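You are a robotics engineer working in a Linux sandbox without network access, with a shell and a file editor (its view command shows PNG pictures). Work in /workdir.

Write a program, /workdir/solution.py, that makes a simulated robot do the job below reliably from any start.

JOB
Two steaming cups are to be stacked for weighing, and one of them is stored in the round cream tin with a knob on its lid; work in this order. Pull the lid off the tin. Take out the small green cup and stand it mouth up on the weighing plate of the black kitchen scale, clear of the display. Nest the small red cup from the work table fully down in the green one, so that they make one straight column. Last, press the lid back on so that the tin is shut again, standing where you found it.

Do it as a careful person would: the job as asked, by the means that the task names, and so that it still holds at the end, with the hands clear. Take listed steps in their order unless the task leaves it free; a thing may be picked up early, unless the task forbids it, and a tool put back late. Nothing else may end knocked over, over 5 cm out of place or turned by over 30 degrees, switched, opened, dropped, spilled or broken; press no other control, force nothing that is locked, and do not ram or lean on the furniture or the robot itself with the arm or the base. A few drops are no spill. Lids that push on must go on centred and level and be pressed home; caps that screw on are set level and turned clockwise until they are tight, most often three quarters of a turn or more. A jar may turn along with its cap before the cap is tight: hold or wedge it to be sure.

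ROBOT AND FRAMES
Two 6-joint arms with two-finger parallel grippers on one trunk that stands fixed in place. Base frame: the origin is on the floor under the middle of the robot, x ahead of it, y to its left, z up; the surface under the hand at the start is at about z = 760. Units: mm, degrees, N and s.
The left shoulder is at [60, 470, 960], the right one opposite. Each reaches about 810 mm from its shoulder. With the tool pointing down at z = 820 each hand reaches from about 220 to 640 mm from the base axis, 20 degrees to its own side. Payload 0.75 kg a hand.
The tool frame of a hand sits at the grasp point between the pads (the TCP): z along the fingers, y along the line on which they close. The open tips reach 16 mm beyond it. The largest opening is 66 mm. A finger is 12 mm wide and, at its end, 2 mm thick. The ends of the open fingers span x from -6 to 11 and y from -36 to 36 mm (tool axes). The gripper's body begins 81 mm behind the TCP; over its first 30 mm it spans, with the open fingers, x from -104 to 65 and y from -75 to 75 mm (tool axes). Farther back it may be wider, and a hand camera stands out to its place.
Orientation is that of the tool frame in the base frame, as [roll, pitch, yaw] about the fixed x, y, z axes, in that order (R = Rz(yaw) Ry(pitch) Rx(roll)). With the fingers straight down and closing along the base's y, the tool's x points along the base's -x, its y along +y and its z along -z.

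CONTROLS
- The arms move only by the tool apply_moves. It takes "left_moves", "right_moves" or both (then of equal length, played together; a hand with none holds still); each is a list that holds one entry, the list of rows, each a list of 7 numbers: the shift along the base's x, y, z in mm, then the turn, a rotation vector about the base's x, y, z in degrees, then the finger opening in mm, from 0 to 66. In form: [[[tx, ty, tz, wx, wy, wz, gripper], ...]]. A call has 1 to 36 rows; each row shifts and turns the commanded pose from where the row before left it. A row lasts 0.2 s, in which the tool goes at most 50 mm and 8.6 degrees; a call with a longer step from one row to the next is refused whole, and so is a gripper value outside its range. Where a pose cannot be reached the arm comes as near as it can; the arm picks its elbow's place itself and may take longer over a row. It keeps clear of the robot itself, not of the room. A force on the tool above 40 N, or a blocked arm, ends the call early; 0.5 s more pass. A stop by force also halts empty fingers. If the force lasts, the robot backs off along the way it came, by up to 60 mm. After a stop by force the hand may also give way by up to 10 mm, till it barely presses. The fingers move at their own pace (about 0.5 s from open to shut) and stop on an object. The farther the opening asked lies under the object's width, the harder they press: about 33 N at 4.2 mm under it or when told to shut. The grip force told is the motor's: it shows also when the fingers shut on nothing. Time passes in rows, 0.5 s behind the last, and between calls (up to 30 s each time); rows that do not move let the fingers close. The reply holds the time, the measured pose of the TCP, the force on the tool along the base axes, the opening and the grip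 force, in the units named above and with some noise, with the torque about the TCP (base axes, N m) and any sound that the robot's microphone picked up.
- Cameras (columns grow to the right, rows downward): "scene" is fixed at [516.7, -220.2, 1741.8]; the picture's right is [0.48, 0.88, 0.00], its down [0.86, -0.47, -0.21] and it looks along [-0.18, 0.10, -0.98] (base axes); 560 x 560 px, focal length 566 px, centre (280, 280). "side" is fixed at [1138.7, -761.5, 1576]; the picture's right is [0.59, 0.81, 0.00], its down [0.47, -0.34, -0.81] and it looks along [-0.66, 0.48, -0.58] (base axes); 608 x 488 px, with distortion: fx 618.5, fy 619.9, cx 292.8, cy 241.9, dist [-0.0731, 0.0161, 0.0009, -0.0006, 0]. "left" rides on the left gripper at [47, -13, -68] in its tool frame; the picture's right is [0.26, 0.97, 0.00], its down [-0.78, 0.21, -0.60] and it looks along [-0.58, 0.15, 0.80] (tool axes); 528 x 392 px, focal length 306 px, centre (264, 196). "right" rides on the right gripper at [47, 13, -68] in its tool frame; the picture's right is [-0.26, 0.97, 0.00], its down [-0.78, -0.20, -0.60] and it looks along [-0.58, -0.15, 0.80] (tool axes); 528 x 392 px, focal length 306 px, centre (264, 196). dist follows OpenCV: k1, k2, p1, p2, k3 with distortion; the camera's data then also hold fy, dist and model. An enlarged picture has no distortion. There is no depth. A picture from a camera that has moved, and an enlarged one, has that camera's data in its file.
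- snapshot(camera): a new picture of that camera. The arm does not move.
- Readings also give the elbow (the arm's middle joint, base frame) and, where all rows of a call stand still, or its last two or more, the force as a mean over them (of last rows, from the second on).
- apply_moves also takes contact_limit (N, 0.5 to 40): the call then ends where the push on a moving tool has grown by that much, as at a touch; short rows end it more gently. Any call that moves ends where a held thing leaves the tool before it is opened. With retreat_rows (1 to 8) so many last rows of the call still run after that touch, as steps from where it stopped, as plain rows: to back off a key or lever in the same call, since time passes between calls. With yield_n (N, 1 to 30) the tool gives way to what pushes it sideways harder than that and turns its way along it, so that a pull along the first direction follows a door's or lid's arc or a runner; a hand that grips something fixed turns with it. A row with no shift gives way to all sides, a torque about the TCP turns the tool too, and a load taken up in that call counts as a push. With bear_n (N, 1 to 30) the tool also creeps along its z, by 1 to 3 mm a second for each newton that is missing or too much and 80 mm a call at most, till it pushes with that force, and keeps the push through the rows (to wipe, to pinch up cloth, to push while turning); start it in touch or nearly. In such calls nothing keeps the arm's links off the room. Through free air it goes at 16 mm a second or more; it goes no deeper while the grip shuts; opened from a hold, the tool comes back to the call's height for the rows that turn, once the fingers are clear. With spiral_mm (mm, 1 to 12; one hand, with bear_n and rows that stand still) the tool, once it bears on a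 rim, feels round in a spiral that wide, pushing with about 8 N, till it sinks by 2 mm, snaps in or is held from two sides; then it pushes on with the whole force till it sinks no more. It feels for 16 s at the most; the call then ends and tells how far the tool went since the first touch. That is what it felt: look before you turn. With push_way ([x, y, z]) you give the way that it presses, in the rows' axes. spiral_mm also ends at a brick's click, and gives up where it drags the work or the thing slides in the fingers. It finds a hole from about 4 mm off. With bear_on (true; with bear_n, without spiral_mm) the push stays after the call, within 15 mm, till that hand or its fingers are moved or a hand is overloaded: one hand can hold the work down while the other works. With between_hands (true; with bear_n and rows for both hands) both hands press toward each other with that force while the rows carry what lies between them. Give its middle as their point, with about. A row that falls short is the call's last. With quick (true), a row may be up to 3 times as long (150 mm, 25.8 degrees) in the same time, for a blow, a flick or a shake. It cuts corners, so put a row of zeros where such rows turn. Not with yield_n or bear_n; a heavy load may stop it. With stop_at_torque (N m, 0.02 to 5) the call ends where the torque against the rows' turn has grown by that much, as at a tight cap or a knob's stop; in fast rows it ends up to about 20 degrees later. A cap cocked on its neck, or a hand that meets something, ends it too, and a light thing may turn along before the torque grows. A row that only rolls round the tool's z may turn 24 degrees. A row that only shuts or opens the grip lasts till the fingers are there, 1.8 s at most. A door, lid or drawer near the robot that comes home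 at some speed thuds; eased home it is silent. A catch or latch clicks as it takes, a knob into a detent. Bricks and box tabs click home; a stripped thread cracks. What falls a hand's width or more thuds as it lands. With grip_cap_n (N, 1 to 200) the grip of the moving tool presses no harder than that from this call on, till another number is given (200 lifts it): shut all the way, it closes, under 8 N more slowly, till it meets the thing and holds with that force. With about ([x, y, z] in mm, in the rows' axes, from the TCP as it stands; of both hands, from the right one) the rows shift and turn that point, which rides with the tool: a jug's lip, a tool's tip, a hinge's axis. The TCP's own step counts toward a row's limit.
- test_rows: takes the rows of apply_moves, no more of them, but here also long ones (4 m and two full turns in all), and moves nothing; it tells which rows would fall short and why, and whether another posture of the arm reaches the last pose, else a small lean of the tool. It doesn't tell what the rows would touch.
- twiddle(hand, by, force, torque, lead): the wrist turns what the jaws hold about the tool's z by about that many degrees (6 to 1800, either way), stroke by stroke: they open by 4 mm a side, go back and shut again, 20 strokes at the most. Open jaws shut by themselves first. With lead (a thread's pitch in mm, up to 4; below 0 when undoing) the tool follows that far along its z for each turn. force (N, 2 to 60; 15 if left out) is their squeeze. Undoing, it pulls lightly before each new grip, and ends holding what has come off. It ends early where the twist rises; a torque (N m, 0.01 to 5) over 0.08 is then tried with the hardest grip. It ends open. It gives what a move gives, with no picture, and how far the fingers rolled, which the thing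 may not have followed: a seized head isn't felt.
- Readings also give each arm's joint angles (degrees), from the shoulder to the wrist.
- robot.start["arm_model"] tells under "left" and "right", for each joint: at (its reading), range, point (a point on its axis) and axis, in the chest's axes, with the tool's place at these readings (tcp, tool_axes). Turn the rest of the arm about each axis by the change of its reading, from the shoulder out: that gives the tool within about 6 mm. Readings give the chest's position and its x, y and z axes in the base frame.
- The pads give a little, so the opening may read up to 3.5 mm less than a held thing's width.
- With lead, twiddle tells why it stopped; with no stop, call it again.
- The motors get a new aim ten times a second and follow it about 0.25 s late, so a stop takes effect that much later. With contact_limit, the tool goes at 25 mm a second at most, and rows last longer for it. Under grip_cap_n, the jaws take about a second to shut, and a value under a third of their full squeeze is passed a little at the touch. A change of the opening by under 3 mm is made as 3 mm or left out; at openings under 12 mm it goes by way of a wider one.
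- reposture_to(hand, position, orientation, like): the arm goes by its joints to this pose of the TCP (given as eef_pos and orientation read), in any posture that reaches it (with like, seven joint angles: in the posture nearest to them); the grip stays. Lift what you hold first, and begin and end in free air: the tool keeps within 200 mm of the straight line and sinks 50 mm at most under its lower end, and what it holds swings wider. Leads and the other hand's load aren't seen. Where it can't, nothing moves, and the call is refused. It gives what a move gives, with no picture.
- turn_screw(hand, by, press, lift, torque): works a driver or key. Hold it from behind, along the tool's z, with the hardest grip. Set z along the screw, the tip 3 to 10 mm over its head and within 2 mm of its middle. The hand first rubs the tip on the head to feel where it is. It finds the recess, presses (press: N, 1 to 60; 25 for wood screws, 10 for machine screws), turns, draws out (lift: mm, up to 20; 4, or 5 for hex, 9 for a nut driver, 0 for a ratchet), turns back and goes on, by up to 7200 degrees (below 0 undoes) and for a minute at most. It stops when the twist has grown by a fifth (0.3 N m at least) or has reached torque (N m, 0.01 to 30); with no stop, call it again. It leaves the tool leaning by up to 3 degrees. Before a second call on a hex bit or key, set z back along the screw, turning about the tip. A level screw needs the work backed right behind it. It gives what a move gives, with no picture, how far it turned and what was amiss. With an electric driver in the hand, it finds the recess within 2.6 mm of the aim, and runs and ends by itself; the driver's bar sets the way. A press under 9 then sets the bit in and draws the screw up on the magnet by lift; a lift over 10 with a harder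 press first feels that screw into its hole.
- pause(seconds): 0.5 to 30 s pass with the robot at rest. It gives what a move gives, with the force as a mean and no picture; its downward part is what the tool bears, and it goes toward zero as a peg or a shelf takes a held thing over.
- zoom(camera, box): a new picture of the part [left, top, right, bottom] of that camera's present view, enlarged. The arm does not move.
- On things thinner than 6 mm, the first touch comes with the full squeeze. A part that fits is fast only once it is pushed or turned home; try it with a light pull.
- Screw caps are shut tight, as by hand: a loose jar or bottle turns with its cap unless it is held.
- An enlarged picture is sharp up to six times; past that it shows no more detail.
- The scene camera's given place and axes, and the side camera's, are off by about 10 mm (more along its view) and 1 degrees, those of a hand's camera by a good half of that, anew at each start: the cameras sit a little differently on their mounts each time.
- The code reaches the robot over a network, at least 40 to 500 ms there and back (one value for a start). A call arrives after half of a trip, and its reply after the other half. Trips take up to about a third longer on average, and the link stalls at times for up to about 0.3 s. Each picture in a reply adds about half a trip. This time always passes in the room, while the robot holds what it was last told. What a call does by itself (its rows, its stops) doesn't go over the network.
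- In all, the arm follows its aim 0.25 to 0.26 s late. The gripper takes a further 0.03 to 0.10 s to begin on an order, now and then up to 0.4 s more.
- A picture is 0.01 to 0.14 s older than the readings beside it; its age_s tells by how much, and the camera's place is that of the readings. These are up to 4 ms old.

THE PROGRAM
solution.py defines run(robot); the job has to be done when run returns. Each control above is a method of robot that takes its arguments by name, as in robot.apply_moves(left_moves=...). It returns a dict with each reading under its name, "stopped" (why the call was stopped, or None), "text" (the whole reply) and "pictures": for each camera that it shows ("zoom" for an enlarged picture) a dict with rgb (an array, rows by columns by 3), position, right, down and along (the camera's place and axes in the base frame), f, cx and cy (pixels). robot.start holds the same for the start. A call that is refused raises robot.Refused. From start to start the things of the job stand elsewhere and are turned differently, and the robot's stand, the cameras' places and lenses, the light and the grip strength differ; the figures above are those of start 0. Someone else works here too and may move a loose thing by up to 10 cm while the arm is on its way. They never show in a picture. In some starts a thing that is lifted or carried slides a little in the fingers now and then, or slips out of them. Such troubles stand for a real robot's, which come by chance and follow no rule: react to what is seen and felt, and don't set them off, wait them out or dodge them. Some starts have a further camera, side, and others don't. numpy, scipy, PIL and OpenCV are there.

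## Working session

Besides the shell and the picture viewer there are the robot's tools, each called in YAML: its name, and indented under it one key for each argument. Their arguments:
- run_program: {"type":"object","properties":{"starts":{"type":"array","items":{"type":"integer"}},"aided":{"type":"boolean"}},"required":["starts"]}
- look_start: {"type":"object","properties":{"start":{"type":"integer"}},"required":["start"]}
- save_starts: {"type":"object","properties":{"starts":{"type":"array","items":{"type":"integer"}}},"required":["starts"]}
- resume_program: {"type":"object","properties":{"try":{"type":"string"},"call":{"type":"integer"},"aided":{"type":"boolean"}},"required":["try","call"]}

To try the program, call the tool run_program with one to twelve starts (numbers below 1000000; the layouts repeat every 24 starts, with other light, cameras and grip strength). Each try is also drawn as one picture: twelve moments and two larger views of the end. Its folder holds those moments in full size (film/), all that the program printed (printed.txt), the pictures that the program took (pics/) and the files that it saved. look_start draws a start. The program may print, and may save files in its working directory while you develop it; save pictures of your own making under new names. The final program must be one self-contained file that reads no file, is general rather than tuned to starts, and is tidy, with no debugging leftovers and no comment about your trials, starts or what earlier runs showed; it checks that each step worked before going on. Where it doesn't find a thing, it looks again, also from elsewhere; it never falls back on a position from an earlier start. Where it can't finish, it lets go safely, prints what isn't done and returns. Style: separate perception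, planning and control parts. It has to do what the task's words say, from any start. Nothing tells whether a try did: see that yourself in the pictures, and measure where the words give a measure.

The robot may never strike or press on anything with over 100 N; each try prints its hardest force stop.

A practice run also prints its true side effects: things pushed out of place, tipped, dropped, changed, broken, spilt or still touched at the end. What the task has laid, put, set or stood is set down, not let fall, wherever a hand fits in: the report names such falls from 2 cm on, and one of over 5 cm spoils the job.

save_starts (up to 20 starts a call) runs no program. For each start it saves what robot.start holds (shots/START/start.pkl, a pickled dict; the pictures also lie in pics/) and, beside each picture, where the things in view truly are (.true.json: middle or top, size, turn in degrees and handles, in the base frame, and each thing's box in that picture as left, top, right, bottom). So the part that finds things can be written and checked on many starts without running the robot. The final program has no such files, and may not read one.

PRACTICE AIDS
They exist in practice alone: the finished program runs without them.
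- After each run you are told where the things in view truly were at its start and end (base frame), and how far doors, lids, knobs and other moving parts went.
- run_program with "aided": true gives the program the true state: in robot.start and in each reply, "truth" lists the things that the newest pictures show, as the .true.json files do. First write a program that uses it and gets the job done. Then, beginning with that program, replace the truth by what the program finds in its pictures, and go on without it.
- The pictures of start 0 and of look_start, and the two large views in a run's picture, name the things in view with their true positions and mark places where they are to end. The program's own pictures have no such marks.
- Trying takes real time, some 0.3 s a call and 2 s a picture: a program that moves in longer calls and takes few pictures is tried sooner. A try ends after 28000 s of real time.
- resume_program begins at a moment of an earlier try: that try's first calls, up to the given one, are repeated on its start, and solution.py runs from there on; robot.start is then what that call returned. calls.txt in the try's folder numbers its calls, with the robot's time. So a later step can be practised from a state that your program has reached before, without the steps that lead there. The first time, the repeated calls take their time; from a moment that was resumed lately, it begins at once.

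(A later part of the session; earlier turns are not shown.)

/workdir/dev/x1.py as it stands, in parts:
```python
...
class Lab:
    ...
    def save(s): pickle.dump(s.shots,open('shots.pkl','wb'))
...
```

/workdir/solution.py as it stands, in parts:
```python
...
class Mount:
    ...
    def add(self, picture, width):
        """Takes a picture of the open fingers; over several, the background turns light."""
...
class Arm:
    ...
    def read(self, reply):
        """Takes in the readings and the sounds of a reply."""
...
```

View /workdir/runs/048_start352/film.png

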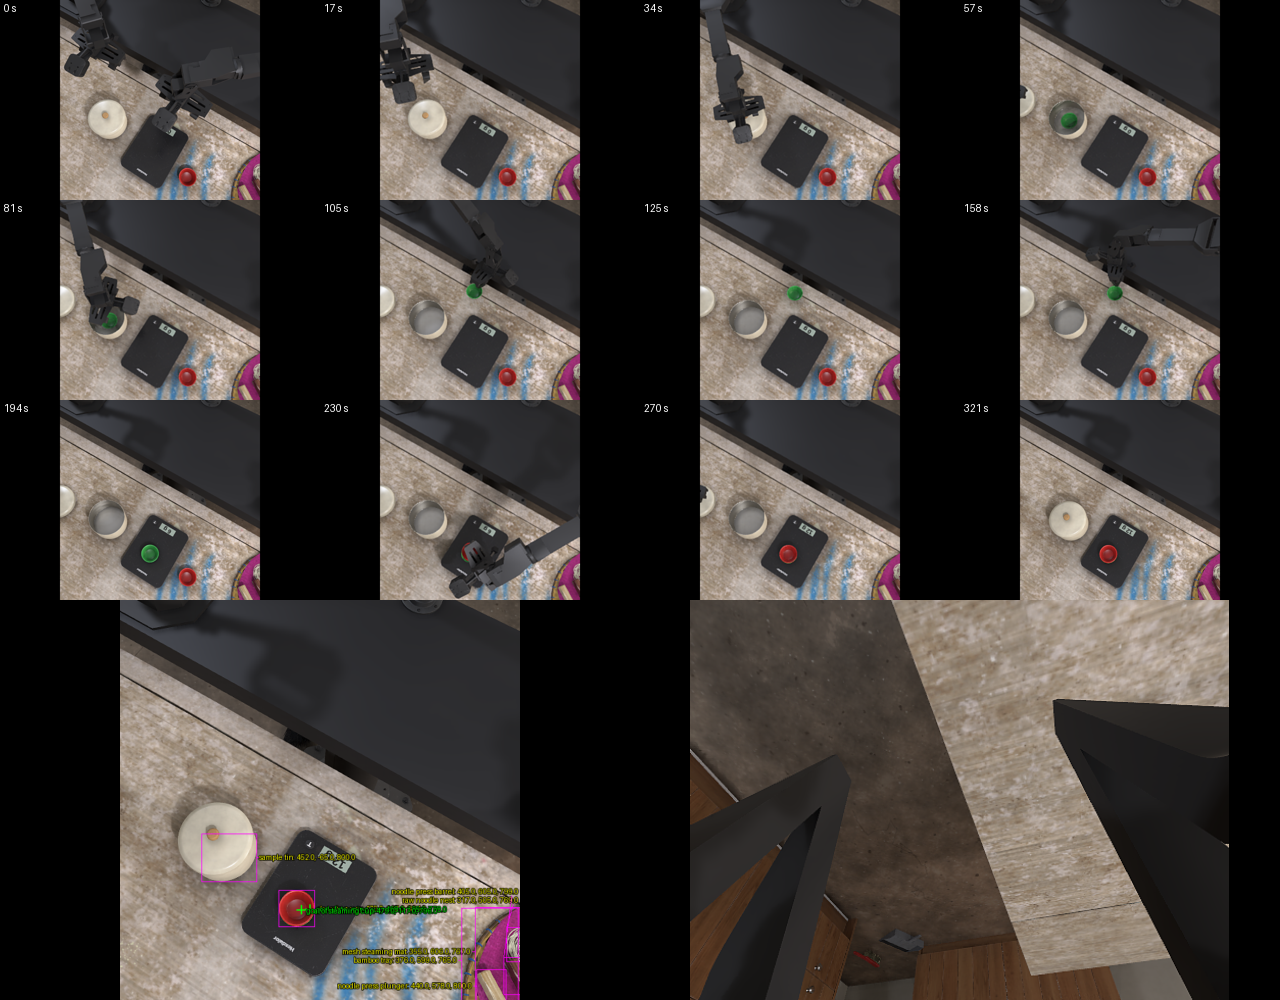

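View /workdir/runs/048_start349/film.png

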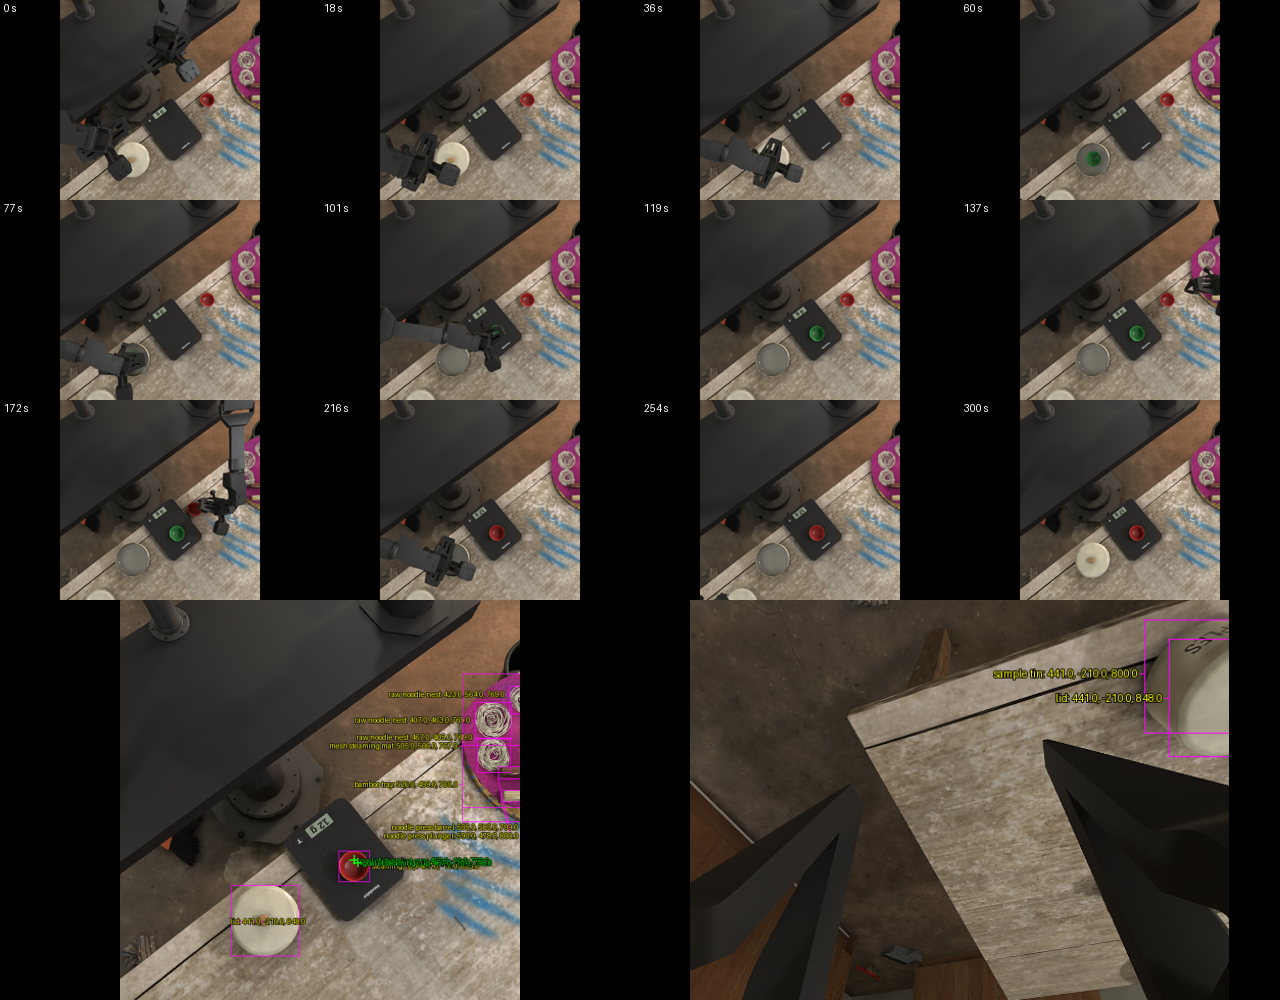

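run_program:
  starts: [359,360,361,362,363,364,365,366,367,368,369,370]

```text
start 359: the program ran to its end; ended at 279 s after 196 calls; force stops 0; side effects: none; picture: runs/049_start359/film.png
truly, at the start (base frame, mm): sample tin middle [341.0, -110.0, 800.0], turned -90.0 degrees; kitchen scale pan top [359.0, 90.0, 778.0], turned -90.0 degrees; steaming cup middle [434.0, 279.0, 775.0], turned -142.0 degrees; lid middle [341.0, -110.0, 848.0], turned -90.0 degrees; kitchen scale middle [341.0, 90.0, 769.0], turned -90.0 degrees; kitchen scale tare button middle [255.0, 35.0, 779.0], slid to -0.0 (shut 0.0, open 2.0); raw noodle nest middle [317.0, 505.0, 769.0]
truly, at the end (base frame, mm): sample tin middle [343.0, -107.0, 800.0], turned -91.0 degrees; steaming cup middle [364.0, 90.0, 793.0], turned -97.0 degrees; kitchen scale pan top [359.0, 90.0, 778.0], turned -90.0 degrees; steaming cup middle [364.0, 90.0, 805.0], turned -165.0 degrees; cup top [364.0, 90.0, 782.0], turned -97.0 degrees; raw noodle nest middle [317.0, 505.0, 769.0]; noodle press barrel middle [405.0, 605.0, 799.0], turned -127.0 degrees; raw noodle nest middle [257.0, 563.0, 769.0]; die cap middle [370.0, 632.0, 797.0], turned -127.0 degrees; noodle press plunger middle [440.0, 578.0, 800.0], turned -127.0 degrees; mesh steaming mat middle [355.0, 606.0, 767.0], its own corners [[271.0, 757.0, 774.0], [219.0, 494.0, 774.0], [490.0, 512.0, 765.0], [494.0, 744.0, 773.0]], 100% lying open; bamboo tray middle [376.0, 599.0, 765.0], turned -57.0 degrees; raw noodle nest middle [351.0, 627.0, 768.0]; raw noodle nest middle [273.0, 664.0, 769.0]; raw noodle nest middle [340.0, 722.0, 770.0]; lid middle [343.0, -107.0, 848.0], turned -86.0 degrees
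truly, parts that move: kitchen scale tare button slides from 0 (shut) to 2 (open) mm: -0 at the start, -0 to -0 on the way, -0 at the end; dial turns from 0 (shut) to 355 (open) degrees: 0 at the start, 0 to 0 on the way, 0 at the end
Setback: stopped in row 3 (right hand): the held thing left the tool; the commanded pose is now the measured one
The job is done.

start 360: the program ran to its end; ended at 240 s after 177 calls; force stops 1, the hardest at 40 N; side effects: none; picture: runs/049_start360/film.png
truly, at the start (base frame, mm): sample tin middle [526.0, -360.0, 800.0], turned -90.0 degrees; kitchen scale pan top [544.0, -160.0, 778.0], turned -90.0 degrees; steaming cup middle [403.0, 39.0, 775.0], turned -106.0 degrees; lid middle [526.0, -360.0, 848.0], turned -90.0 degrees; kitchen scale tare button middle [440.0, -215.0, 779.0], slid to -0.0 (shut 0.0, open 2.0); raw noodle nest middle [317.0, 255.0, 769.0]; kitchen scale middle [526.0, -160.0, 769.0], turned -90.0 degrees; raw noodle nest middle [257.0, 313.0, 769.0]; noodle press plunger middle [439.0, 328.0, 800.0], turned -127.0 degrees; noodle press barrel middle [405.0, 355.0, 799.0], turned -127.0 degrees
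truly, at the end (base frame, mm): sample tin middle [528.0, -361.0, 800.0], turned -90.0 degrees; steaming cup middle [546.0, -156.0, 793.0], turned -72.0 degrees; kitchen scale pan top [544.0, -160.0, 778.0], turned -90.0 degrees; steaming cup middle [546.0, -156.0, 804.0], turned -152.0 degrees; cup top [546.0, -156.0, 782.0], turned -72.0 degrees; noodle press barrel middle [405.0, 355.0, 799.0], turned -127.0 degrees; lid middle [528.0, -360.0, 849.0], turned -89.0 degrees; mesh steaming mat middle [355.0, 356.0, 767.0], its own corners [[271.0, 507.0, 774.0], [219.0, 244.0, 774.0], [489.0, 262.0, 765.0], [493.0, 494.0, 773.0]], 100% lying open; bamboo tray middle [376.0, 349.0, 765.0], turned -57.0 degrees; raw noodle nest middle [257.0, 313.0, 769.0]; noodle press plunger middle [439.0, 328.0, 800.0], turned -127.0 degrees; raw noodle nest middle [317.0, 255.0, 769.0]; kitchen scale tare button middle [440.0, -215.0, 779.0], slid to -0.0 (shut 0.0, open 2.0)
truly, parts that move: kitchen scale tare button slides from 0 (shut) to 2 (open) mm: -0 at the start, -0 to -0 on the way, -0 at the end; dial turns from 0 (shut) to 355 (open) degrees: 0 at the start, 0 to 0 on the way, 0 at the end
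Setback: the red cup is not where it was seen
The job is done.

start 361: the program ran to its end; ended at 284 s after 194 calls; force stops 0; side effects: none; picture: runs/049_start361/film.png
truly, at the start (base frame, mm): sample tin middle [546.0, -360.0, 800.0], turned -90.0 degrees; kitchen scale pan top [564.0, -160.0, 778.0], turned -90.0 degrees; steaming cup middle [495.0, 14.0, 775.0], turned -45.0 degrees; lid middle [546.0, -360.0, 848.0], turned -90.0 degrees; kitchen scale tare button middle [460.0, -215.0, 779.0], slid to -0.0 (shut 0.0, open 2.0); raw noodle nest middle [317.0, 255.0, 769.0]; kitchen scale middle [546.0, -160.0, 769.0], turned -90.0 degrees; raw noodle nest middle [257.0, 313.0, 769.0]; noodle press plunger middle [439.0, 328.0, 800.0], turned -127.0 degrees; noodle press barrel middle [405.0, 355.0, 799.0], turned -127.0 degrees; bamboo tray middle [376.0, 349.0, 765.0], turned -57.0 degrees
truly, at the end (base frame, mm): sample tin middle [555.0, -359.0, 800.0], turned -91.0 degrees; steaming cup middle [562.0, -158.0, 793.0], turned -59.0 degrees; kitchen scale pan top [564.0, -160.0, 778.0], turned -90.0 degrees; steaming cup middle [562.0, -158.0, 805.0], turned -85.0 degrees; cup top [562.0, -158.0, 782.0], turned -59.0 degrees; mesh steaming mat middle [355.0, 356.0, 767.0], its own corners [[271.0, 507.0, 774.0], [219.0, 244.0, 774.0], [490.0, 262.0, 765.0], [494.0, 494.0, 773.0]], 100% lying open; noodle press barrel middle [405.0, 355.0, 799.0], turned -127.0 degrees; bamboo tray middle [376.0, 349.0, 765.0], turned -57.0 degrees; raw noodle nest middle [257.0, 313.0, 769.0]; lid middle [555.0, -359.0, 848.0], turned -90.0 degrees; noodle press plunger middle [439.0, 328.0, 800.0], turned -127.0 degrees;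 raw noodle nest middle [317.0, 255.0, 769.0]; kitchen scale tare button middle [460.0, -215.0, 779.0], slid to -0.0 (shut 0.0, open 2.0)
truly, parts that move: kitchen scale tare button slides from 0 (shut) to 2 (open) mm: -0 at the start, -0 to -0 on the way, -0 at the end; dial turns from 0 (shut) to 355 (open) degrees: 0 at the start, 0 to 0 on the way, 0 at the end
Setback: the red cup is not where it was seen
The job is done.

start 362: the program ran to its end; ended at 235 s after 173 calls; force stops 0; side effects: none; picture: runs/049_start362/film.png
truly, at the start (base frame, mm): sample tin middle [450.0, -245.0, 800.0], turned -90.0 degrees; kitchen scale pan top [468.0, -45.0, 778.0], turned -90.0 degrees; steaming cup middle [513.0, 185.0, 775.0], turned 84.0 degrees; kitchen scale tare button middle [364.0, -100.0, 779.0], slid to -0.0 (shut 0.0, open 2.0); lid middle [450.0, -245.0, 848.0], turned -90.0 degrees; kitchen scale middle [450.0, -45.0, 769.0], turned -90.0 degrees
truly, at the end (base frame, mm): sample tin middle [453.0, -244.0, 800.0], turned -90.0 degrees; steaming cup middle [468.0, -45.0, 793.0], turned -103.0 degrees; kitchen scale pan top [468.0, -45.0, 778.0], turned -90.0 degrees; steaming cup middle [468.0, -45.0, 803.0], turned 131.0 degrees; cup top [468.0, -45.0, 782.0], turned -103.0 degrees; die cap middle [370.0, 582.0, 797.0], turned -127.0 degrees; noodle press barrel middle [405.0, 555.0, 799.0], turned -127.0 degrees; raw noodle nest middle [317.0, 455.0, 769.0]; raw noodle nest middle [257.0, 513.0, 769.0]; noodle press plunger middle [440.0, 528.0, 800.0], turned -127.0 degrees; raw noodle nest middle [351.0, 577.0, 768.0]; mesh steaming mat middle [355.0, 556.0, 767.0], its own corners [[271.0, 707.0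, 774.0], [219.0, 444.0, 774.0], [490.0, 462.0, 765.0], [494.0, 694.0, 773.0]], 100% lying open; bamboo tray middle [376.0, 549.0, 765.0], turned -57.0 degrees; raw noodle nest middle [273.0, 614.0, 769.0]; lid middle [453.0, -244.0, 848.0], turned -90.0 degrees; raw noodle nest middle [340.0, 672.0, 770.0]
truly, parts that move: kitchen scale tare button slides from 0 (shut) to 2 (open) mm: -0 at the start, -0 to -0 on the way, -0 at the end; dial turns from 0 (shut) to 355 (open) degrees: 0 at the start, 0 to 0 on the way, 0 at the end
The job is done.

start 363: the program ran to its end; ended at 240 s after 175 calls; force stops 0; side effects: none; picture: runs/049_start363/film.png
truly, at the start (base frame, mm): sample tin middle [338.0, -110.0, 800.0], turned -90.0 degrees; kitchen scale pan top [356.0, 90.0, 778.0], turned -90.0 degrees; steaming cup middle [314.0, 236.0, 775.0], turned 65.0 degrees; lid middle [338.0, -110.0, 848.0], turned -90.0 degrees; kitchen scale middle [338.0, 90.0, 769.0], turned -90.0 degrees; kitchen scale tare button middle [252.0, 35.0, 779.0], slid to -0.0 (shut 0.0, open 2.0)
truly, at the end (base frame, mm): sample tin middle [343.0, -105.0, 800.0], turned -92.0 degrees; steaming cup middle [362.0, 95.0, 793.0], turned -102.0 degrees; kitchen scale pan top [356.0, 90.0, 778.0], turned -90.0 degrees; steaming cup middle [362.0, 95.0, 805.0], turned 60.0 degrees; cup top [362.0, 95.0, 782.0], turned -102.0 degrees; raw noodle nest middle [317.0, 505.0, 769.0]; noodle press barrel middle [405.0, 605.0, 799.0], turned -127.0 degrees; raw noodle nest middle [257.0, 563.0, 769.0]; die cap middle [370.0, 632.0, 797.0], turned -127.0 degrees; noodle press plunger middle [439.0, 578.0, 800.0], turned -127.0 degrees; mesh steaming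 mat middle [355.0, 606.0, 767.0], its own corners [[271.0, 757.0, 774.0], [219.0, 494.0, 774.0], [489.0, 512.0, 765.0], [493.0, 744.0, 773.0]], 100% lying open; bamboo tray middle [376.0, 599.0, 765.0], turned -57.0 degrees; raw noodle nest middle [351.0, 627.0, 768.0]; raw noodle nest middle [273.0, 664.0, 769.0]; raw noodle nest middle [340.0, 722.0, 770.0]; raw noodle nest middle [432.0, 721.0, 770.0]
truly, parts that move: kitchen scale tare button slides from 0 (shut) to 2 (open) mm: -0 at the start, -0 to -0 on the way, -0 at the end; dial turns from 0 (shut) to 355 (open) degrees: 0 at the start, 0 to 0 on the way, 0 at the end
The job is done.

start 364: the program ran to its end; ended at 230 s after 182 calls; force stops 0; side effects: none; picture: runs/049_start364/film.png
truly, at the start (base frame, mm): sample tin middle [411.0, -160.0, 800.0], turned -90.0 degrees; kitchen scale pan top [429.0, 40.0, 778.0], turned -90.0 degrees; steaming cup middle [470.0, 184.0, 775.0], turned -154.0 degrees; lid middle [411.0, -160.0, 848.0], turned -90.0 degrees; kitchen scale tare button middle [325.0, -15.0, 779.0], slid to -0.0 (shut 0.0, open 2.0); kitchen scale middle [411.0, 40.0, 769.0], turned -90.0 degrees
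truly, at the end (base frame, mm): sample tin middle [417.0, -153.0, 800.0], turned -90.0 degrees; steaming cup middle [432.0, 49.0, 793.0], turned -147.0 degrees; kitchen scale pan top [429.0, 40.0, 778.0], turned -90.0 degrees; steaming cup middle [432.0, 49.0, 804.0], turned -145.0 degrees; cup top [432.0, 49.0, 782.0], turned -147.0 degrees; raw noodle nest middle [307.0, 513.0, 769.0]; raw noodle nest middle [367.0, 455.0, 769.0]; die cap middle [420.0, 582.0, 797.0], turned -127.0 degrees; noodle press barrel middle [455.0, 555.0, 799.0], turned -127.0 degrees; raw noodle nest middle [323.0, 614.0, 769.0]; raw noodle nest middle [401.0, 577.0, 768.0]; mesh steaming mat middle [405.0, 556.0, 767.0], its own corners [[321.0, 707.0, 774.0], [269.0, 444.0, 774.0], [540.0, 462.0, 765.0], [544.0, 694.0, 773.0]], 100% lying open; bamboo tray middle [426.0, 549.0, 765.0], turned -57.0 degrees; noodle press plunger middle [490.0, 528.0, 800.0], turned -127.0 degrees; raw noodle nest middle [390.0, 672.0, 770.0]; raw noodle nest middle [483.0, 671.0, 770.0]
truly, parts that move: kitchen scale tare button slides from 0 (shut) to 2 (open) mm: -0 at the start, -0 to -0 on the way, -0 at the end; dial turns from 0 (shut) to 355 (open) degrees: 0 at the start, 0 to 0 on the way, 0 at the end
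The job is done.

start 365: the program ran to its end; ended at 278 s after 171 calls; force stops 0; side effects: none; picture: runs/049_start365/film.png
truly, at the start (base frame, mm): sample tin middle [450.0, -126.0, 800.0], turned -90.0 degrees; kitchen scale pan top [468.0, 74.0, 778.0], turned -90.0 degrees; steaming cup middle [432.0, 214.0, 775.0], turned 150.0 degrees; lid middle [450.0, -126.0, 848.0], turned -90.0 degrees; kitchen scale tare button middle [364.0, 19.0, 779.0], slid to -0.0 (shut 0.0, open 2.0); kitchen scale middle [450.0, 74.0, 769.0], turned -90.0 degrees
truly, at the end (base frame, mm): sample tin middle [452.0, -125.0, 800.0], turned -90.0 degrees; steaming cup middle [470.0, 64.0, 793.0], turned -60.0 degrees; kitchen scale pan top [468.0, 74.0, 778.0], turned -90.0 degrees; steaming cup middle [470.0, 64.0, 805.0], turned -178.0 degrees; cup top [470.0, 64.0, 782.0], turned -60.0 degrees; noodle press barrel middle [405.0, 555.0, 799.0], turned -127.0 degrees; raw noodle nest middle [317.0, 455.0, 769.0]; noodle press plunger middle [439.0, 528.0, 800.0], turned -127.0 degrees; mesh steaming mat middle [355.0, 556.0, 767.0], its own corners [[271.0, 707.0, 774.0], [219.0, 444.0, 774.0], [489.0, 462.0, 765.0], [493.0, 694.0, 773.0]], 100% lying open; bamboo tray middle [376.0, 549.0, 765.0], turned -57.0 degrees
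truly, parts that move: kitchen scale tare button slides from 0 (shut) to 2 (open) mm: -0 at the start, -0 to -0 on the way, -0 at the end; dial turns from 0 (shut) to 355 (open) degrees: 0 at the start, 0 to 0 on the way, 0 at the end
The job is done.

start 366: the program ran to its end; ended at 258 s after 169 calls; force stops 0; side effects: none; picture: runs/049_start366/film.png
truly, at the start (base frame, mm): sample tin middle [378.0, -110.0, 800.0], turned -90.0 degrees; kitchen scale pan top [396.0, 90.0, 778.0], turned -90.0 degrees; steaming cup middle [257.0, 229.0, 775.0], turned -152.0 degrees; lid middle [378.0, -110.0, 848.0], turned -90.0 degrees; kitchen scale middle [378.0, 90.0, 769.0], turned -90.0 degrees; kitchen scale tare button middle [292.0, 35.0, 779.0], slid to -0.0 (shut 0.0, open 2.0)
truly, at the end (base frame, mm): sample tin middle [384.0, -102.0, 800.0], turned -90.0 degrees; steaming cup middle [403.0, 93.0, 793.0], turned -60.0 degrees; kitchen scale pan top [396.0, 90.0, 778.0], turned -90.0 degrees; steaming cup middle [403.0, 93.0, 804.0], turned -158.0 degrees; cup top [403.0, 93.0, 782.0], turned -60.0 degrees; raw noodle nest middle [317.0, 505.0, 769.0]; noodle press barrel middle [405.0, 605.0, 799.0], turned -127.0 degrees; raw noodle nest middle [257.0, 563.0, 769.0]; die cap middle [370.0, 632.0, 797.0], turned -127.0 degrees; noodle press plunger middle [439.0, 578.0, 800.0], turned -127.0 degrees; mesh steaming mat middle [355.0, 606.0, 767.0], its own corners [[271.0, 757.0, 774.0], [219.0, 494.0, 774.0], [489.0, 512.0, 765.0], [493.0, 744.0, 773.0]], 100% lying open; bamboo tray middle [376.0, 599.0, 765.0], turned -57.0 degrees; raw noodle nest middle [351.0, 627.0, 768.0]; raw noodle nest middle [273.0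, 664.0, 769.0]; raw noodle nest middle [340.0, 722.0, 770.0]; raw noodle nest middle [432.0, 721.0, 770.0]
truly, parts that move: kitchen scale tare button slides from 0 (shut) to 2 (open) mm: -0 at the start, -0 to -0 on the way, -0 at the end; dial turns from 0 (shut) to 355 (open) degrees: 0 at the start, 0 to 0 on the way, 0 at the end
The job is done.

start 367: the program ran to its end; ended at 266 s after 172 calls; force stops 0; side effects: none; picture: runs/049_start367/film.png
truly, at the start (base frame, mm): sample tin middle [420.0, -160.0, 800.0], turned -90.0 degrees; kitchen scale pan top [438.0, 40.0, 778.0], turned -90.0 degrees; steaming cup middle [261.0, 182.0, 775.0], turned 37.0 degrees; lid middle [420.0, -160.0, 848.0], turned -90.0 degrees; kitchen scale tare button middle [334.0, -15.0, 779.0], slid to -0.0 (shut 0.0, open 2.0); kitchen scale middle [420.0, 40.0, 769.0], turned -90.0 degrees; raw noodle nest middle [317.0, 455.0, 769.0]
truly, at the end (base frame, mm): sample tin middle [425.0, -157.0, 800.0], turned -90.0 degrees; steaming cup middle [443.0, 38.0, 793.0], turned -127.0 degrees; kitchen scale pan top [438.0, 40.0, 778.0], turned -90.0 degrees; steaming cup middle [443.0, 38.0, 804.0], turned 92.0 degrees; cup top [443.0, 38.0, 782.0], turned -127.0 degrees; die cap middle [370.0, 582.0, 797.0], turned -127.0 degrees; noodle press barrel middle [405.0, 555.0, 799.0], turned -127.0 degrees; raw noodle nest middle [317.0, 455.0, 769.0]; raw noodle nest middle [257.0, 513.0, 769.0]; noodle press plunger middle [439.0, 528.0, 800.0], turned -127.0 degrees; raw noodle nest middle [351.0, 577.0, 768.0]; mesh steaming mat middle [355.0, 556.0, 767.0], its own corners [[271.0, 707.0, 774.0], [219.0, 444.0, 774.0], [489.0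, 462.0, 765.0], [493.0, 694.0, 773.0]], 100% lying open; bamboo tray middle [376.0, 549.0, 765.0], turned -57.0 degrees; raw noodle nest middle [273.0, 614.0, 769.0]; raw noodle nest middle [340.0, 672.0, 770.0]; raw noodle nest middle [432.0, 671.0, 770.0]
truly, parts that move: kitchen scale tare button slides from 0 (shut) to 2 (open) mm: -0 at the start, -0 to -0 on the way, -0 at the end; dial turns from 0 (shut) to 355 (open) degrees: 0 at the start, 0 to 0 on the way, 0 at the end
The job is done.

start 368: the program ran to its end; ended at 214 s after 167 calls; force stops 0; side effects: none; picture: runs/049_start368/film.png
truly, at the start (base frame, mm): sample tin middle [450.0, -277.0, 800.0], turned -90.0 degrees; kitchen scale pan top [468.0, -77.0, 778.0], turned -90.0 degrees; steaming cup middle [502.0, 91.0, 775.0], turned 150.0 degrees; kitchen scale middle [450.0, -77.0, 769.0], turned -90.0 degrees; kitchen scale tare button middle [364.0, -132.0, 779.0], slid to -0.0 (shut 0.0, open 2.0); lid middle [450.0, -277.0, 848.0], turned -90.0 degrees
truly, at the end (base frame, mm): sample tin middle [451.0, -276.0, 800.0], turned -90.0 degrees; steaming cup middle [462.0, -70.0, 793.0], turned -60.0 degrees; kitchen scale pan top [468.0, -77.0, 778.0], turned -90.0 degrees; steaming cup middle [462.0, -70.0, 805.0], turned -174.0 degrees; cup top [462.0, -70.0, 782.0], turned -60.0 degrees; die cap middle [370.0, 582.0, 797.0], turned -127.0 degrees; noodle press barrel middle [405.0, 555.0, 799.0], turned -127.0 degrees; raw noodle nest middle [317.0, 455.0, 769.0]; raw noodle nest middle [257.0, 513.0, 769.0]; noodle press plunger middle [440.0, 528.0, 800.0], turned -127.0 degrees; raw noodle nest middle [351.0, 577.0, 768.0]; mesh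 steaming mat middle [355.0, 556.0, 767.0], its own corners [[271.0, 707.0, 774.0], [219.0, 444.0, 774.0], [490.0, 462.0, 765.0], [494.0, 694.0, 773.0]], 100% lying open; bamboo tray middle [376.0, 549.0, 765.0], turned -57.0 degrees; lid middle [451.0, -276.0, 848.0], turned -91.0 degrees; raw noodle nest middle [273.0, 614.0, 769.0]; raw noodle nest middle [340.0, 672.0, 770.0]
truly, parts that move: kitchen scale tare button slides from 0 (shut) to 2 (open) mm: -0 at the start, -0 to -0 on the way, -0 at the end
The job is done.

start 369: the program ran to its end; ended at 299 s after 230 calls; force stops 0; side effects: none; picture: runs/049_start369/film.png
truly, at the start (base frame, mm): sample tin middle [328.0, -160.0, 800.0], turned -90.0 degrees; kitchen scale pan top [346.0, 40.0, 778.0], turned -90.0 degrees; steaming cup middle [315.0, 175.0, 775.0], turned 99.0 degrees; kitchen scale middle [328.0, 40.0, 769.0], turned -90.0 degrees; lid middle [328.0, -160.0, 848.0], turned -90.0 degrees; kitchen scale tare button middle [242.0, -15.0, 779.0], slid to -0.0 (shut 0.0, open 2.0); raw noodle nest middle [367.0, 455.0, 769.0]
truly, at the end (base frame, mm): sample tin middle [333.0, -150.0, 800.0], turned -89.0 degrees; steaming cup middle [343.0, 44.0, 793.0], turned -83.0 degrees; kitchen scale pan top [346.0, 40.0, 778.0], turned -90.0 degrees; steaming cup middle [343.0, 44.0, 804.0], turned 96.0 degrees; cup top [343.0, 44.0, 782.0], turned -83.0 degrees; raw noodle nest middle [307.0, 513.0, 769.0]; die cap middle [420.0, 582.0, 797.0], turned -127.0 degrees; raw noodle nest middle [367.0, 455.0, 769.0]; raw noodle nest middle [323.0, 614.0, 769.0]; noodle press barrel middle [455.0, 555.0, 799.0], turned -127.0 degrees; raw noodle nest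 middle [401.0, 577.0, 768.0]; mesh steaming mat middle [405.0, 556.0, 767.0], its own corners [[321.0, 707.0, 774.0], [269.0, 444.0, 774.0], [540.0, 462.0, 765.0], [544.0, 694.0, 773.0]], 100% lying open; bamboo tray middle [426.0, 549.0, 765.0], turned -57.0 degrees; noodle press plunger middle [490.0, 528.0, 800.0], turned -127.0 degrees; raw noodle nest middle [390.0, 672.0, 770.0]; lid middle [333.0, -150.0, 848.0], turned -91.0 degrees
truly, parts that move: kitchen scale tare button slides from 0 (shut) to 2 (open) mm: -0 at the start, -0 to -0 on the way, -0 at the end; dial turns from 0 (shut) to 355 (open) degrees: 0 at the start, 0 to 0 on the way, 0 at the end
The job is done.

start 370: the program ran to its end; ended at 219 s after 163 calls; force stops 0; side effects: none; picture: runs/049_start370/film.png
truly, at the start (base frame, mm): sample tin middle [450.0, -294.0, 800.0], turned -90.0 degrees; kitchen scale pan top [468.0, -94.0, 778.0], turned -90.0 degrees; steaming cup middle [318.0, 148.0, 775.0], turned 56.0 degrees; lid middle [450.0, -294.0, 848.0], turned -90.0 degrees; kitchen scale middle [450.0, -94.0, 769.0], turned -90.0 degrees; kitchen scale tare button middle [364.0, -149.0, 779.0], slid to -0.0 (shut 0.0, open 2.0)
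truly, at the end (base frame, mm): sample tin middle [451.0, -290.0, 800.0], turned -90.0 degrees; steaming cup middle [471.0, -89.0, 793.0], turned -75.0 degrees; kitchen scale pan top [468.0, -94.0, 778.0], turned -90.0 degrees; steaming cup middle [471.0, -89.0, 805.0], turned -14.0 degrees; cup top [471.0, -89.0, 782.0], turned -75.0 degrees; raw noodle nest middle [317.0, 505.0, 769.0]; noodle press barrel middle [405.0, 605.0, 799.0], turned -127.0 degrees; raw noodle nest middle [257.0, 563.0, 769.0]; die cap middle [370.0, 632.0, 797.0], turned -127.0 degrees; lid middle [451.0, -290.0, 847.0], turned -91.0 degrees; noodle press plunger middle [439.0, 578.0, 800.0], turned -127.0 degrees; mesh steaming mat middle [355.0, 606.0, 767.0], its own corners [[271.0, 757.0, 774.0], [219.0, 494.0, 774.0], [489.0, 512.0, 765.0], [493.0, 744.0, 773.0]], 100% lying open; bamboo tray middle [376.0, 599.0, 765.0], turned -57.0 degrees; raw noodle nest middle [351.0, 627.0, 768.0]; raw noodle nest middle [273.0, 664.0, 769.0]; raw noodle nest middle [340.0, 722.0, 770.0]
truly, parts that move: kitchen scale tare button slides from 0 (shut) to 2 (open) mm: -0 at the start, -0 to -0 on the way, -0 at the end; dial turns from 0 (shut) to 355 (open) degrees: 0 at the start, 0 to 0 on the way, 0 at the end
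The job is done.
```

```bash
cd /workdir; md5sum solution.py; grep -n "#" solution.py | cut -c1-150; grep -n -i "open(\|pickle\|truth\|debug\|trial\|start [0-9]\|print(" solution.py | cut -c1-140; python - <<'E'
import ast,re
s=open('/workdir/solution.py').read(); t=ast.parse(s)
names=set()
for n in ast.walk(t):
    if isinstance(n,(ast.FunctionDef,ast.ClassDef)): names.add(n.name)
    if isinstance(n,ast.Name) and isinstance(n.ctx,ast.Store) and n.id.isupper(): names.add(n.id)
    if isinstance(n,ast.alias): names.add((n.asname or n.name).split('.')[0])
print('used once:',[n for n in names if len(re.findall(r'\b'+n+r'\b',s))<2])
E
sed -n 1,24p solution.py; grep -n "left the tool\|stopped" runs/048_start349/calls.txt | head
```

```text
707f81bb35f5bb14b95840b70e070936  solution.py
23:# The robot. Reaches are spans from the shoulder: to the wrist, and (level) to a cup.
31:# The shapes of the things.
46:# The heights at which each thing is looked for, the usual one first: the lid may be on the tin,
47:# on the table, or leaning between the two.
51:# How the things are handled: forces in N, and what counts as held, in place or fallen.
100:# ---------------------------------------------------------------- perception
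323:# For a fit to count: the least share of its outline in view, and the least share of that with an edge.
604:# ------------------------------------------------------------------ planning
800:# ------------------------------------------------------------------- control
1108:# ------------------------------------------------------------------- the job
1130:    # -- finding things
1247:    # -- handling things
1451:    # -- the steps
1545:                print("Setback:", setback)
1566:    print("Not done: " + "; ".join(undone) if undone else "The job is done.")
used once: ['run']
"""Opens the tin, stands its green cup on the scale, nests the red cup in it and shuts the tin.

Perception fits the things' outlines to pictures, planning chooses grips and postures, control
moves the arms, and the job ties these together in four steps, each checked before the next.

Lengths are in mm and angles in degrees, in the robot's base frame. A cup's or the tin's
place is the middle of its rim; the lid's place is the middle of its knob.
"""
import re
from contextlib import suppress
from itertools import cycle

import cv2
import numpy as np
from scipy import ndimage
from scipy.optimize import least_squares
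from scipy.spatial.transform import Rotation

UP = np.array([0.0, 0.0, 1.0])
FLAT = np.array([1.0, 1.0, 0.0])
CIRCLE = np.array([[np.cos(angle), np.sin(angle), 0.0] for angle in np.radians(np.arange(0, 360, 3))])

# The robot. Reaches are spans from the shoulder: to the wrist, and (level) to a cup.
TOOL_DOWN = np.diag([-1.0, 1.0, -1.0])
```

```bash
cd /workdir && ls runs/049_start360 runs/049_start360/film; grep -v "apply_moves$\|snapshot$" runs/049_start360/calls.txt | head; tail -22 runs/049_start360/calls.txt | tr '\n' ';'; python - <<'E'
from PIL import Image, ImageDraw
import glob
ds=['047_start342','049_start363','049_start364','049_start365','049_start366','049_start367','049_start360','049_start369']
W,H=396,294
im=Image.new('RGB',(W*4,H*4))
for i,d in enumerate(ds):
    f=sorted(glob.glob(f'runs/{d}/pics/*_right.png'))[-1]
    a=Image.open(f).convert('RGB').resize((W,H)); ImageDraw.Draw(a).text((4,4),d+' '+f[-13:],fill=(255,255,0))
    b=Image.open(f'runs/{d}/film.png').convert('RGB').crop((120,680,520,977)).resize((W,H))
    im.paste(a,((i%4)*W,(i//4)*2*H)); im.paste(b,((i%4)*W,(i//4)*2*H+H))
im.save('view/a.png')
E
```

```text
runs/049_start360:
calls.txt
film
film.png
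pics
printed.txt
solution.py

runs/049_start360/film:
00_0s.png
01_13s.png
02_37s.png
03_55s.png
04_67s.png
05_85s.png
06_100s.png
07_119s.png
08_142s.png
09_170s.png
10_215s.png
11_240s.png
156 211.3 s apply_moves;157 211.4 s snapshot;158 212.8 s apply_moves;159 214.8 s apply_moves;160 217.2 s apply_moves;161 217.2 s snapshot;162 218.8 s apply_moves;163 220.4 s apply_moves;164 222.2 s apply_moves;165 224.4 s apply_moves;166 225.6 s apply_moves;167 226.8 s apply_moves;168 228.0 s apply_moves;169 229.2 s apply_moves;170 230.3 s apply_moves;171 231.3 s apply_moves;172 232.3 s apply_moves;173 233.9 s apply_moves;174 235.1 s apply_moves;175 236.7 s apply_moves;176 236.8 s snapshot;177 239.5 s apply_moves;
```

View /workdir/view/a.png

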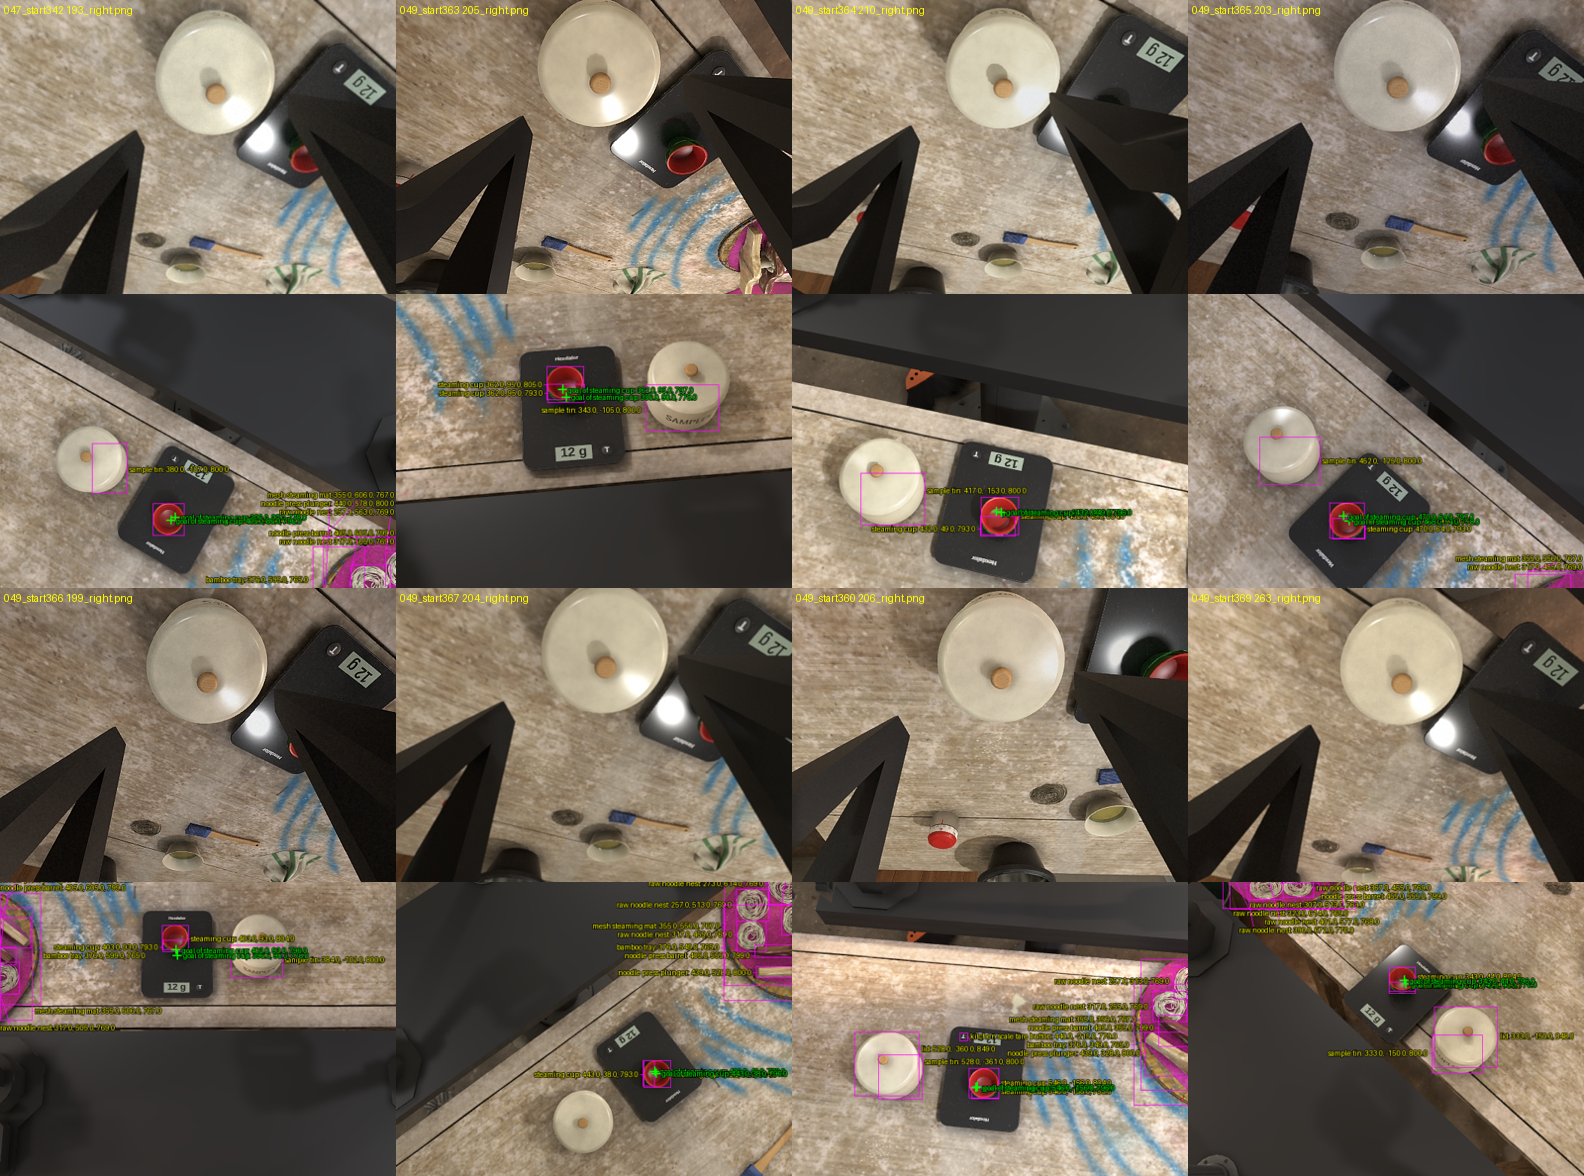

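View /workdir/runs/049_start369/film.png

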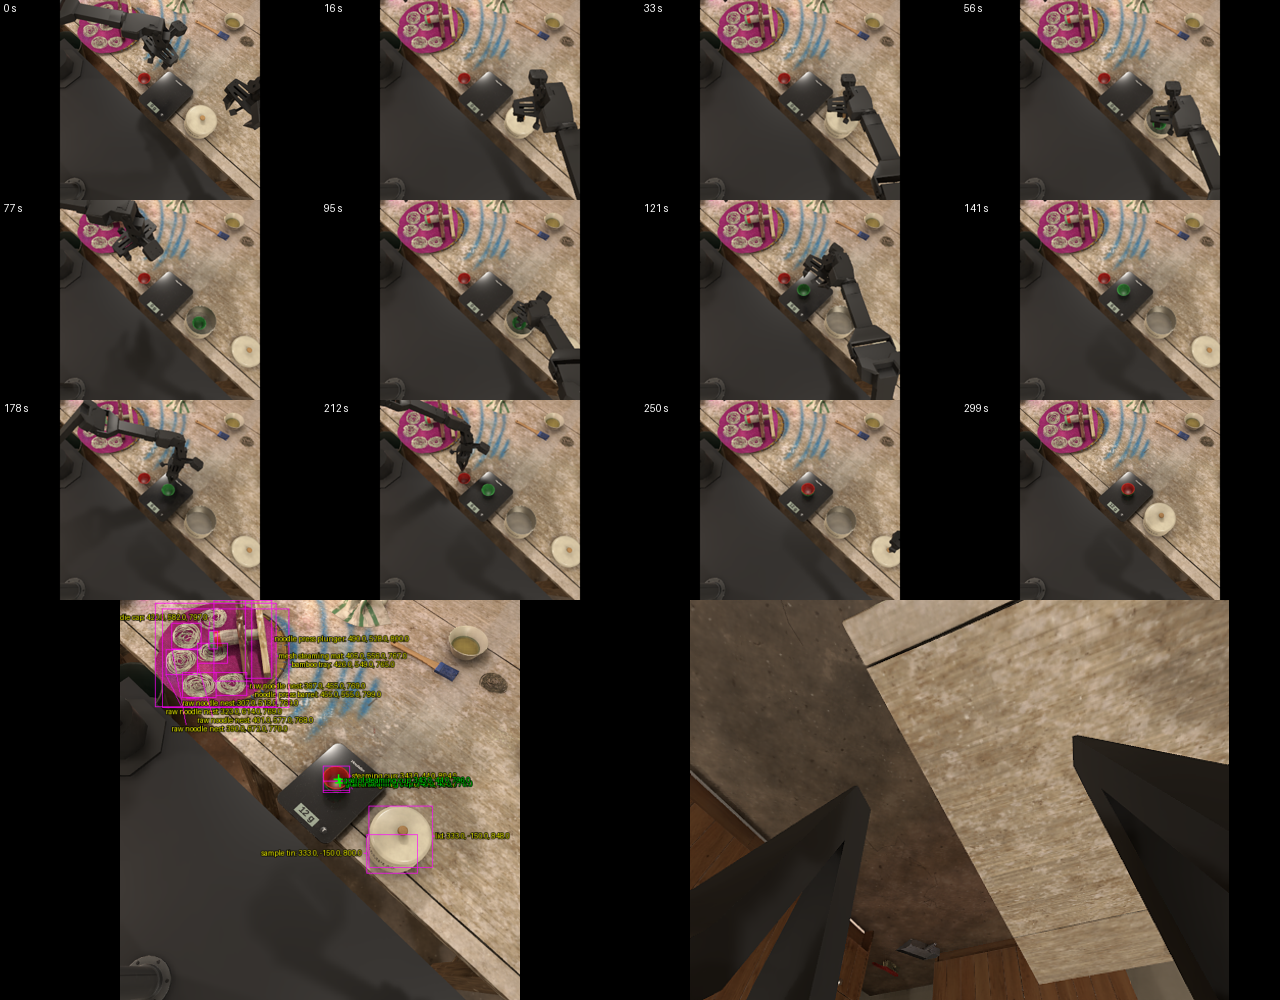

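```bash
cd /workdir && md5sum solution.py runs/047_start336/solution.py runs/049_start370/solution.py; cat runs/04[789]_*/printed.txt | cut -c1-70 | sort | uniq -c
```

```text
707f81bb35f5bb14b95840b70e070936  solution.py
707f81bb35f5bb14b95840b70e070936  runs/047_start336/solution.py
707f81bb35f5bb14b95840b70e070936  runs/049_start370/solution.py
      2 Setback: stopped in row 3 (right hand): the held thing left the tool; 
      8 Setback: the red cup is not where it was seen
     36 The job is done.
```

View /workdir/runs/049_start359/film.png

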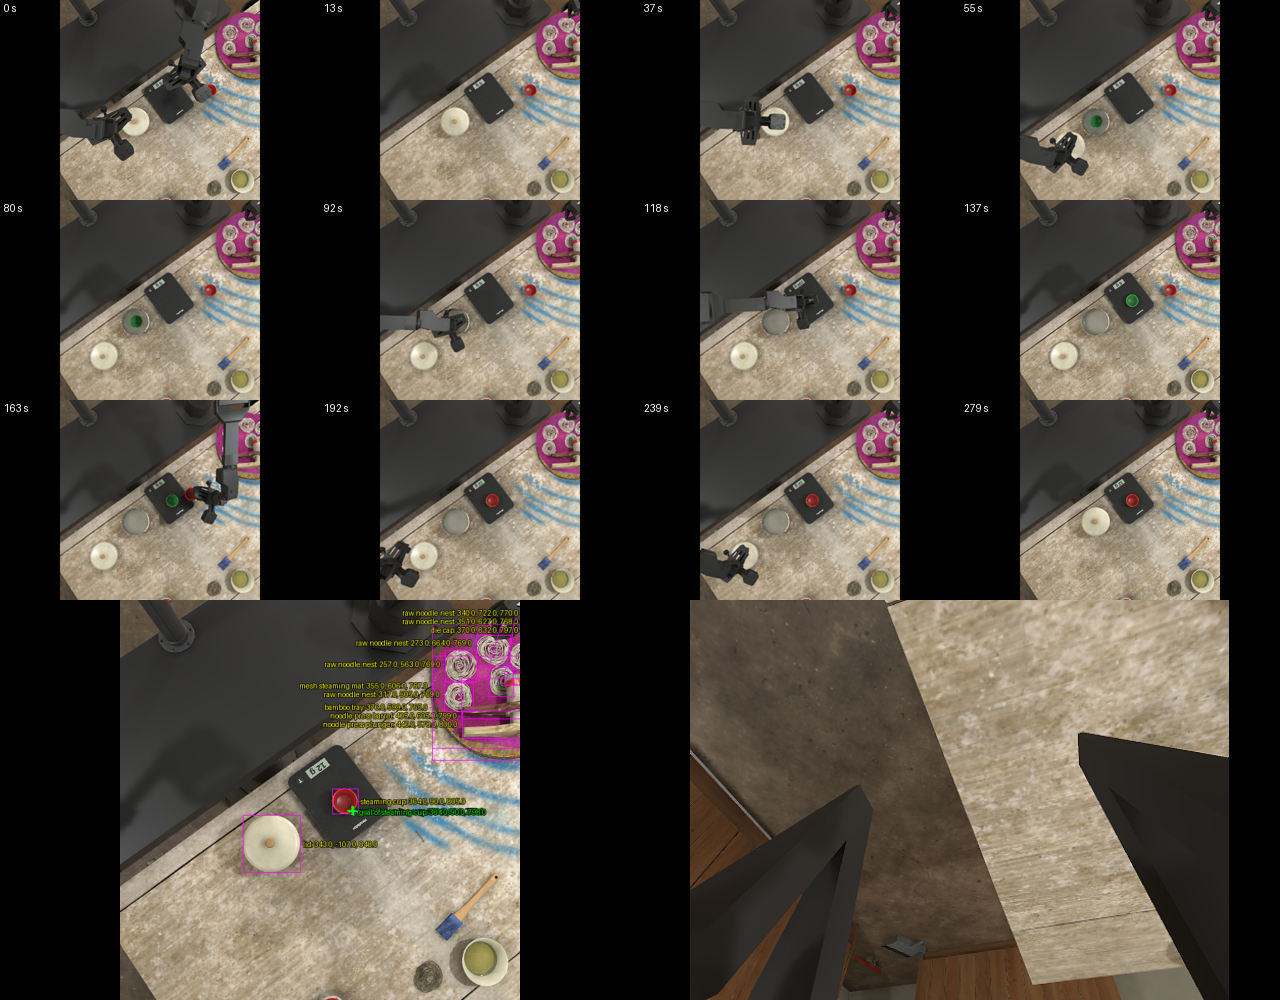

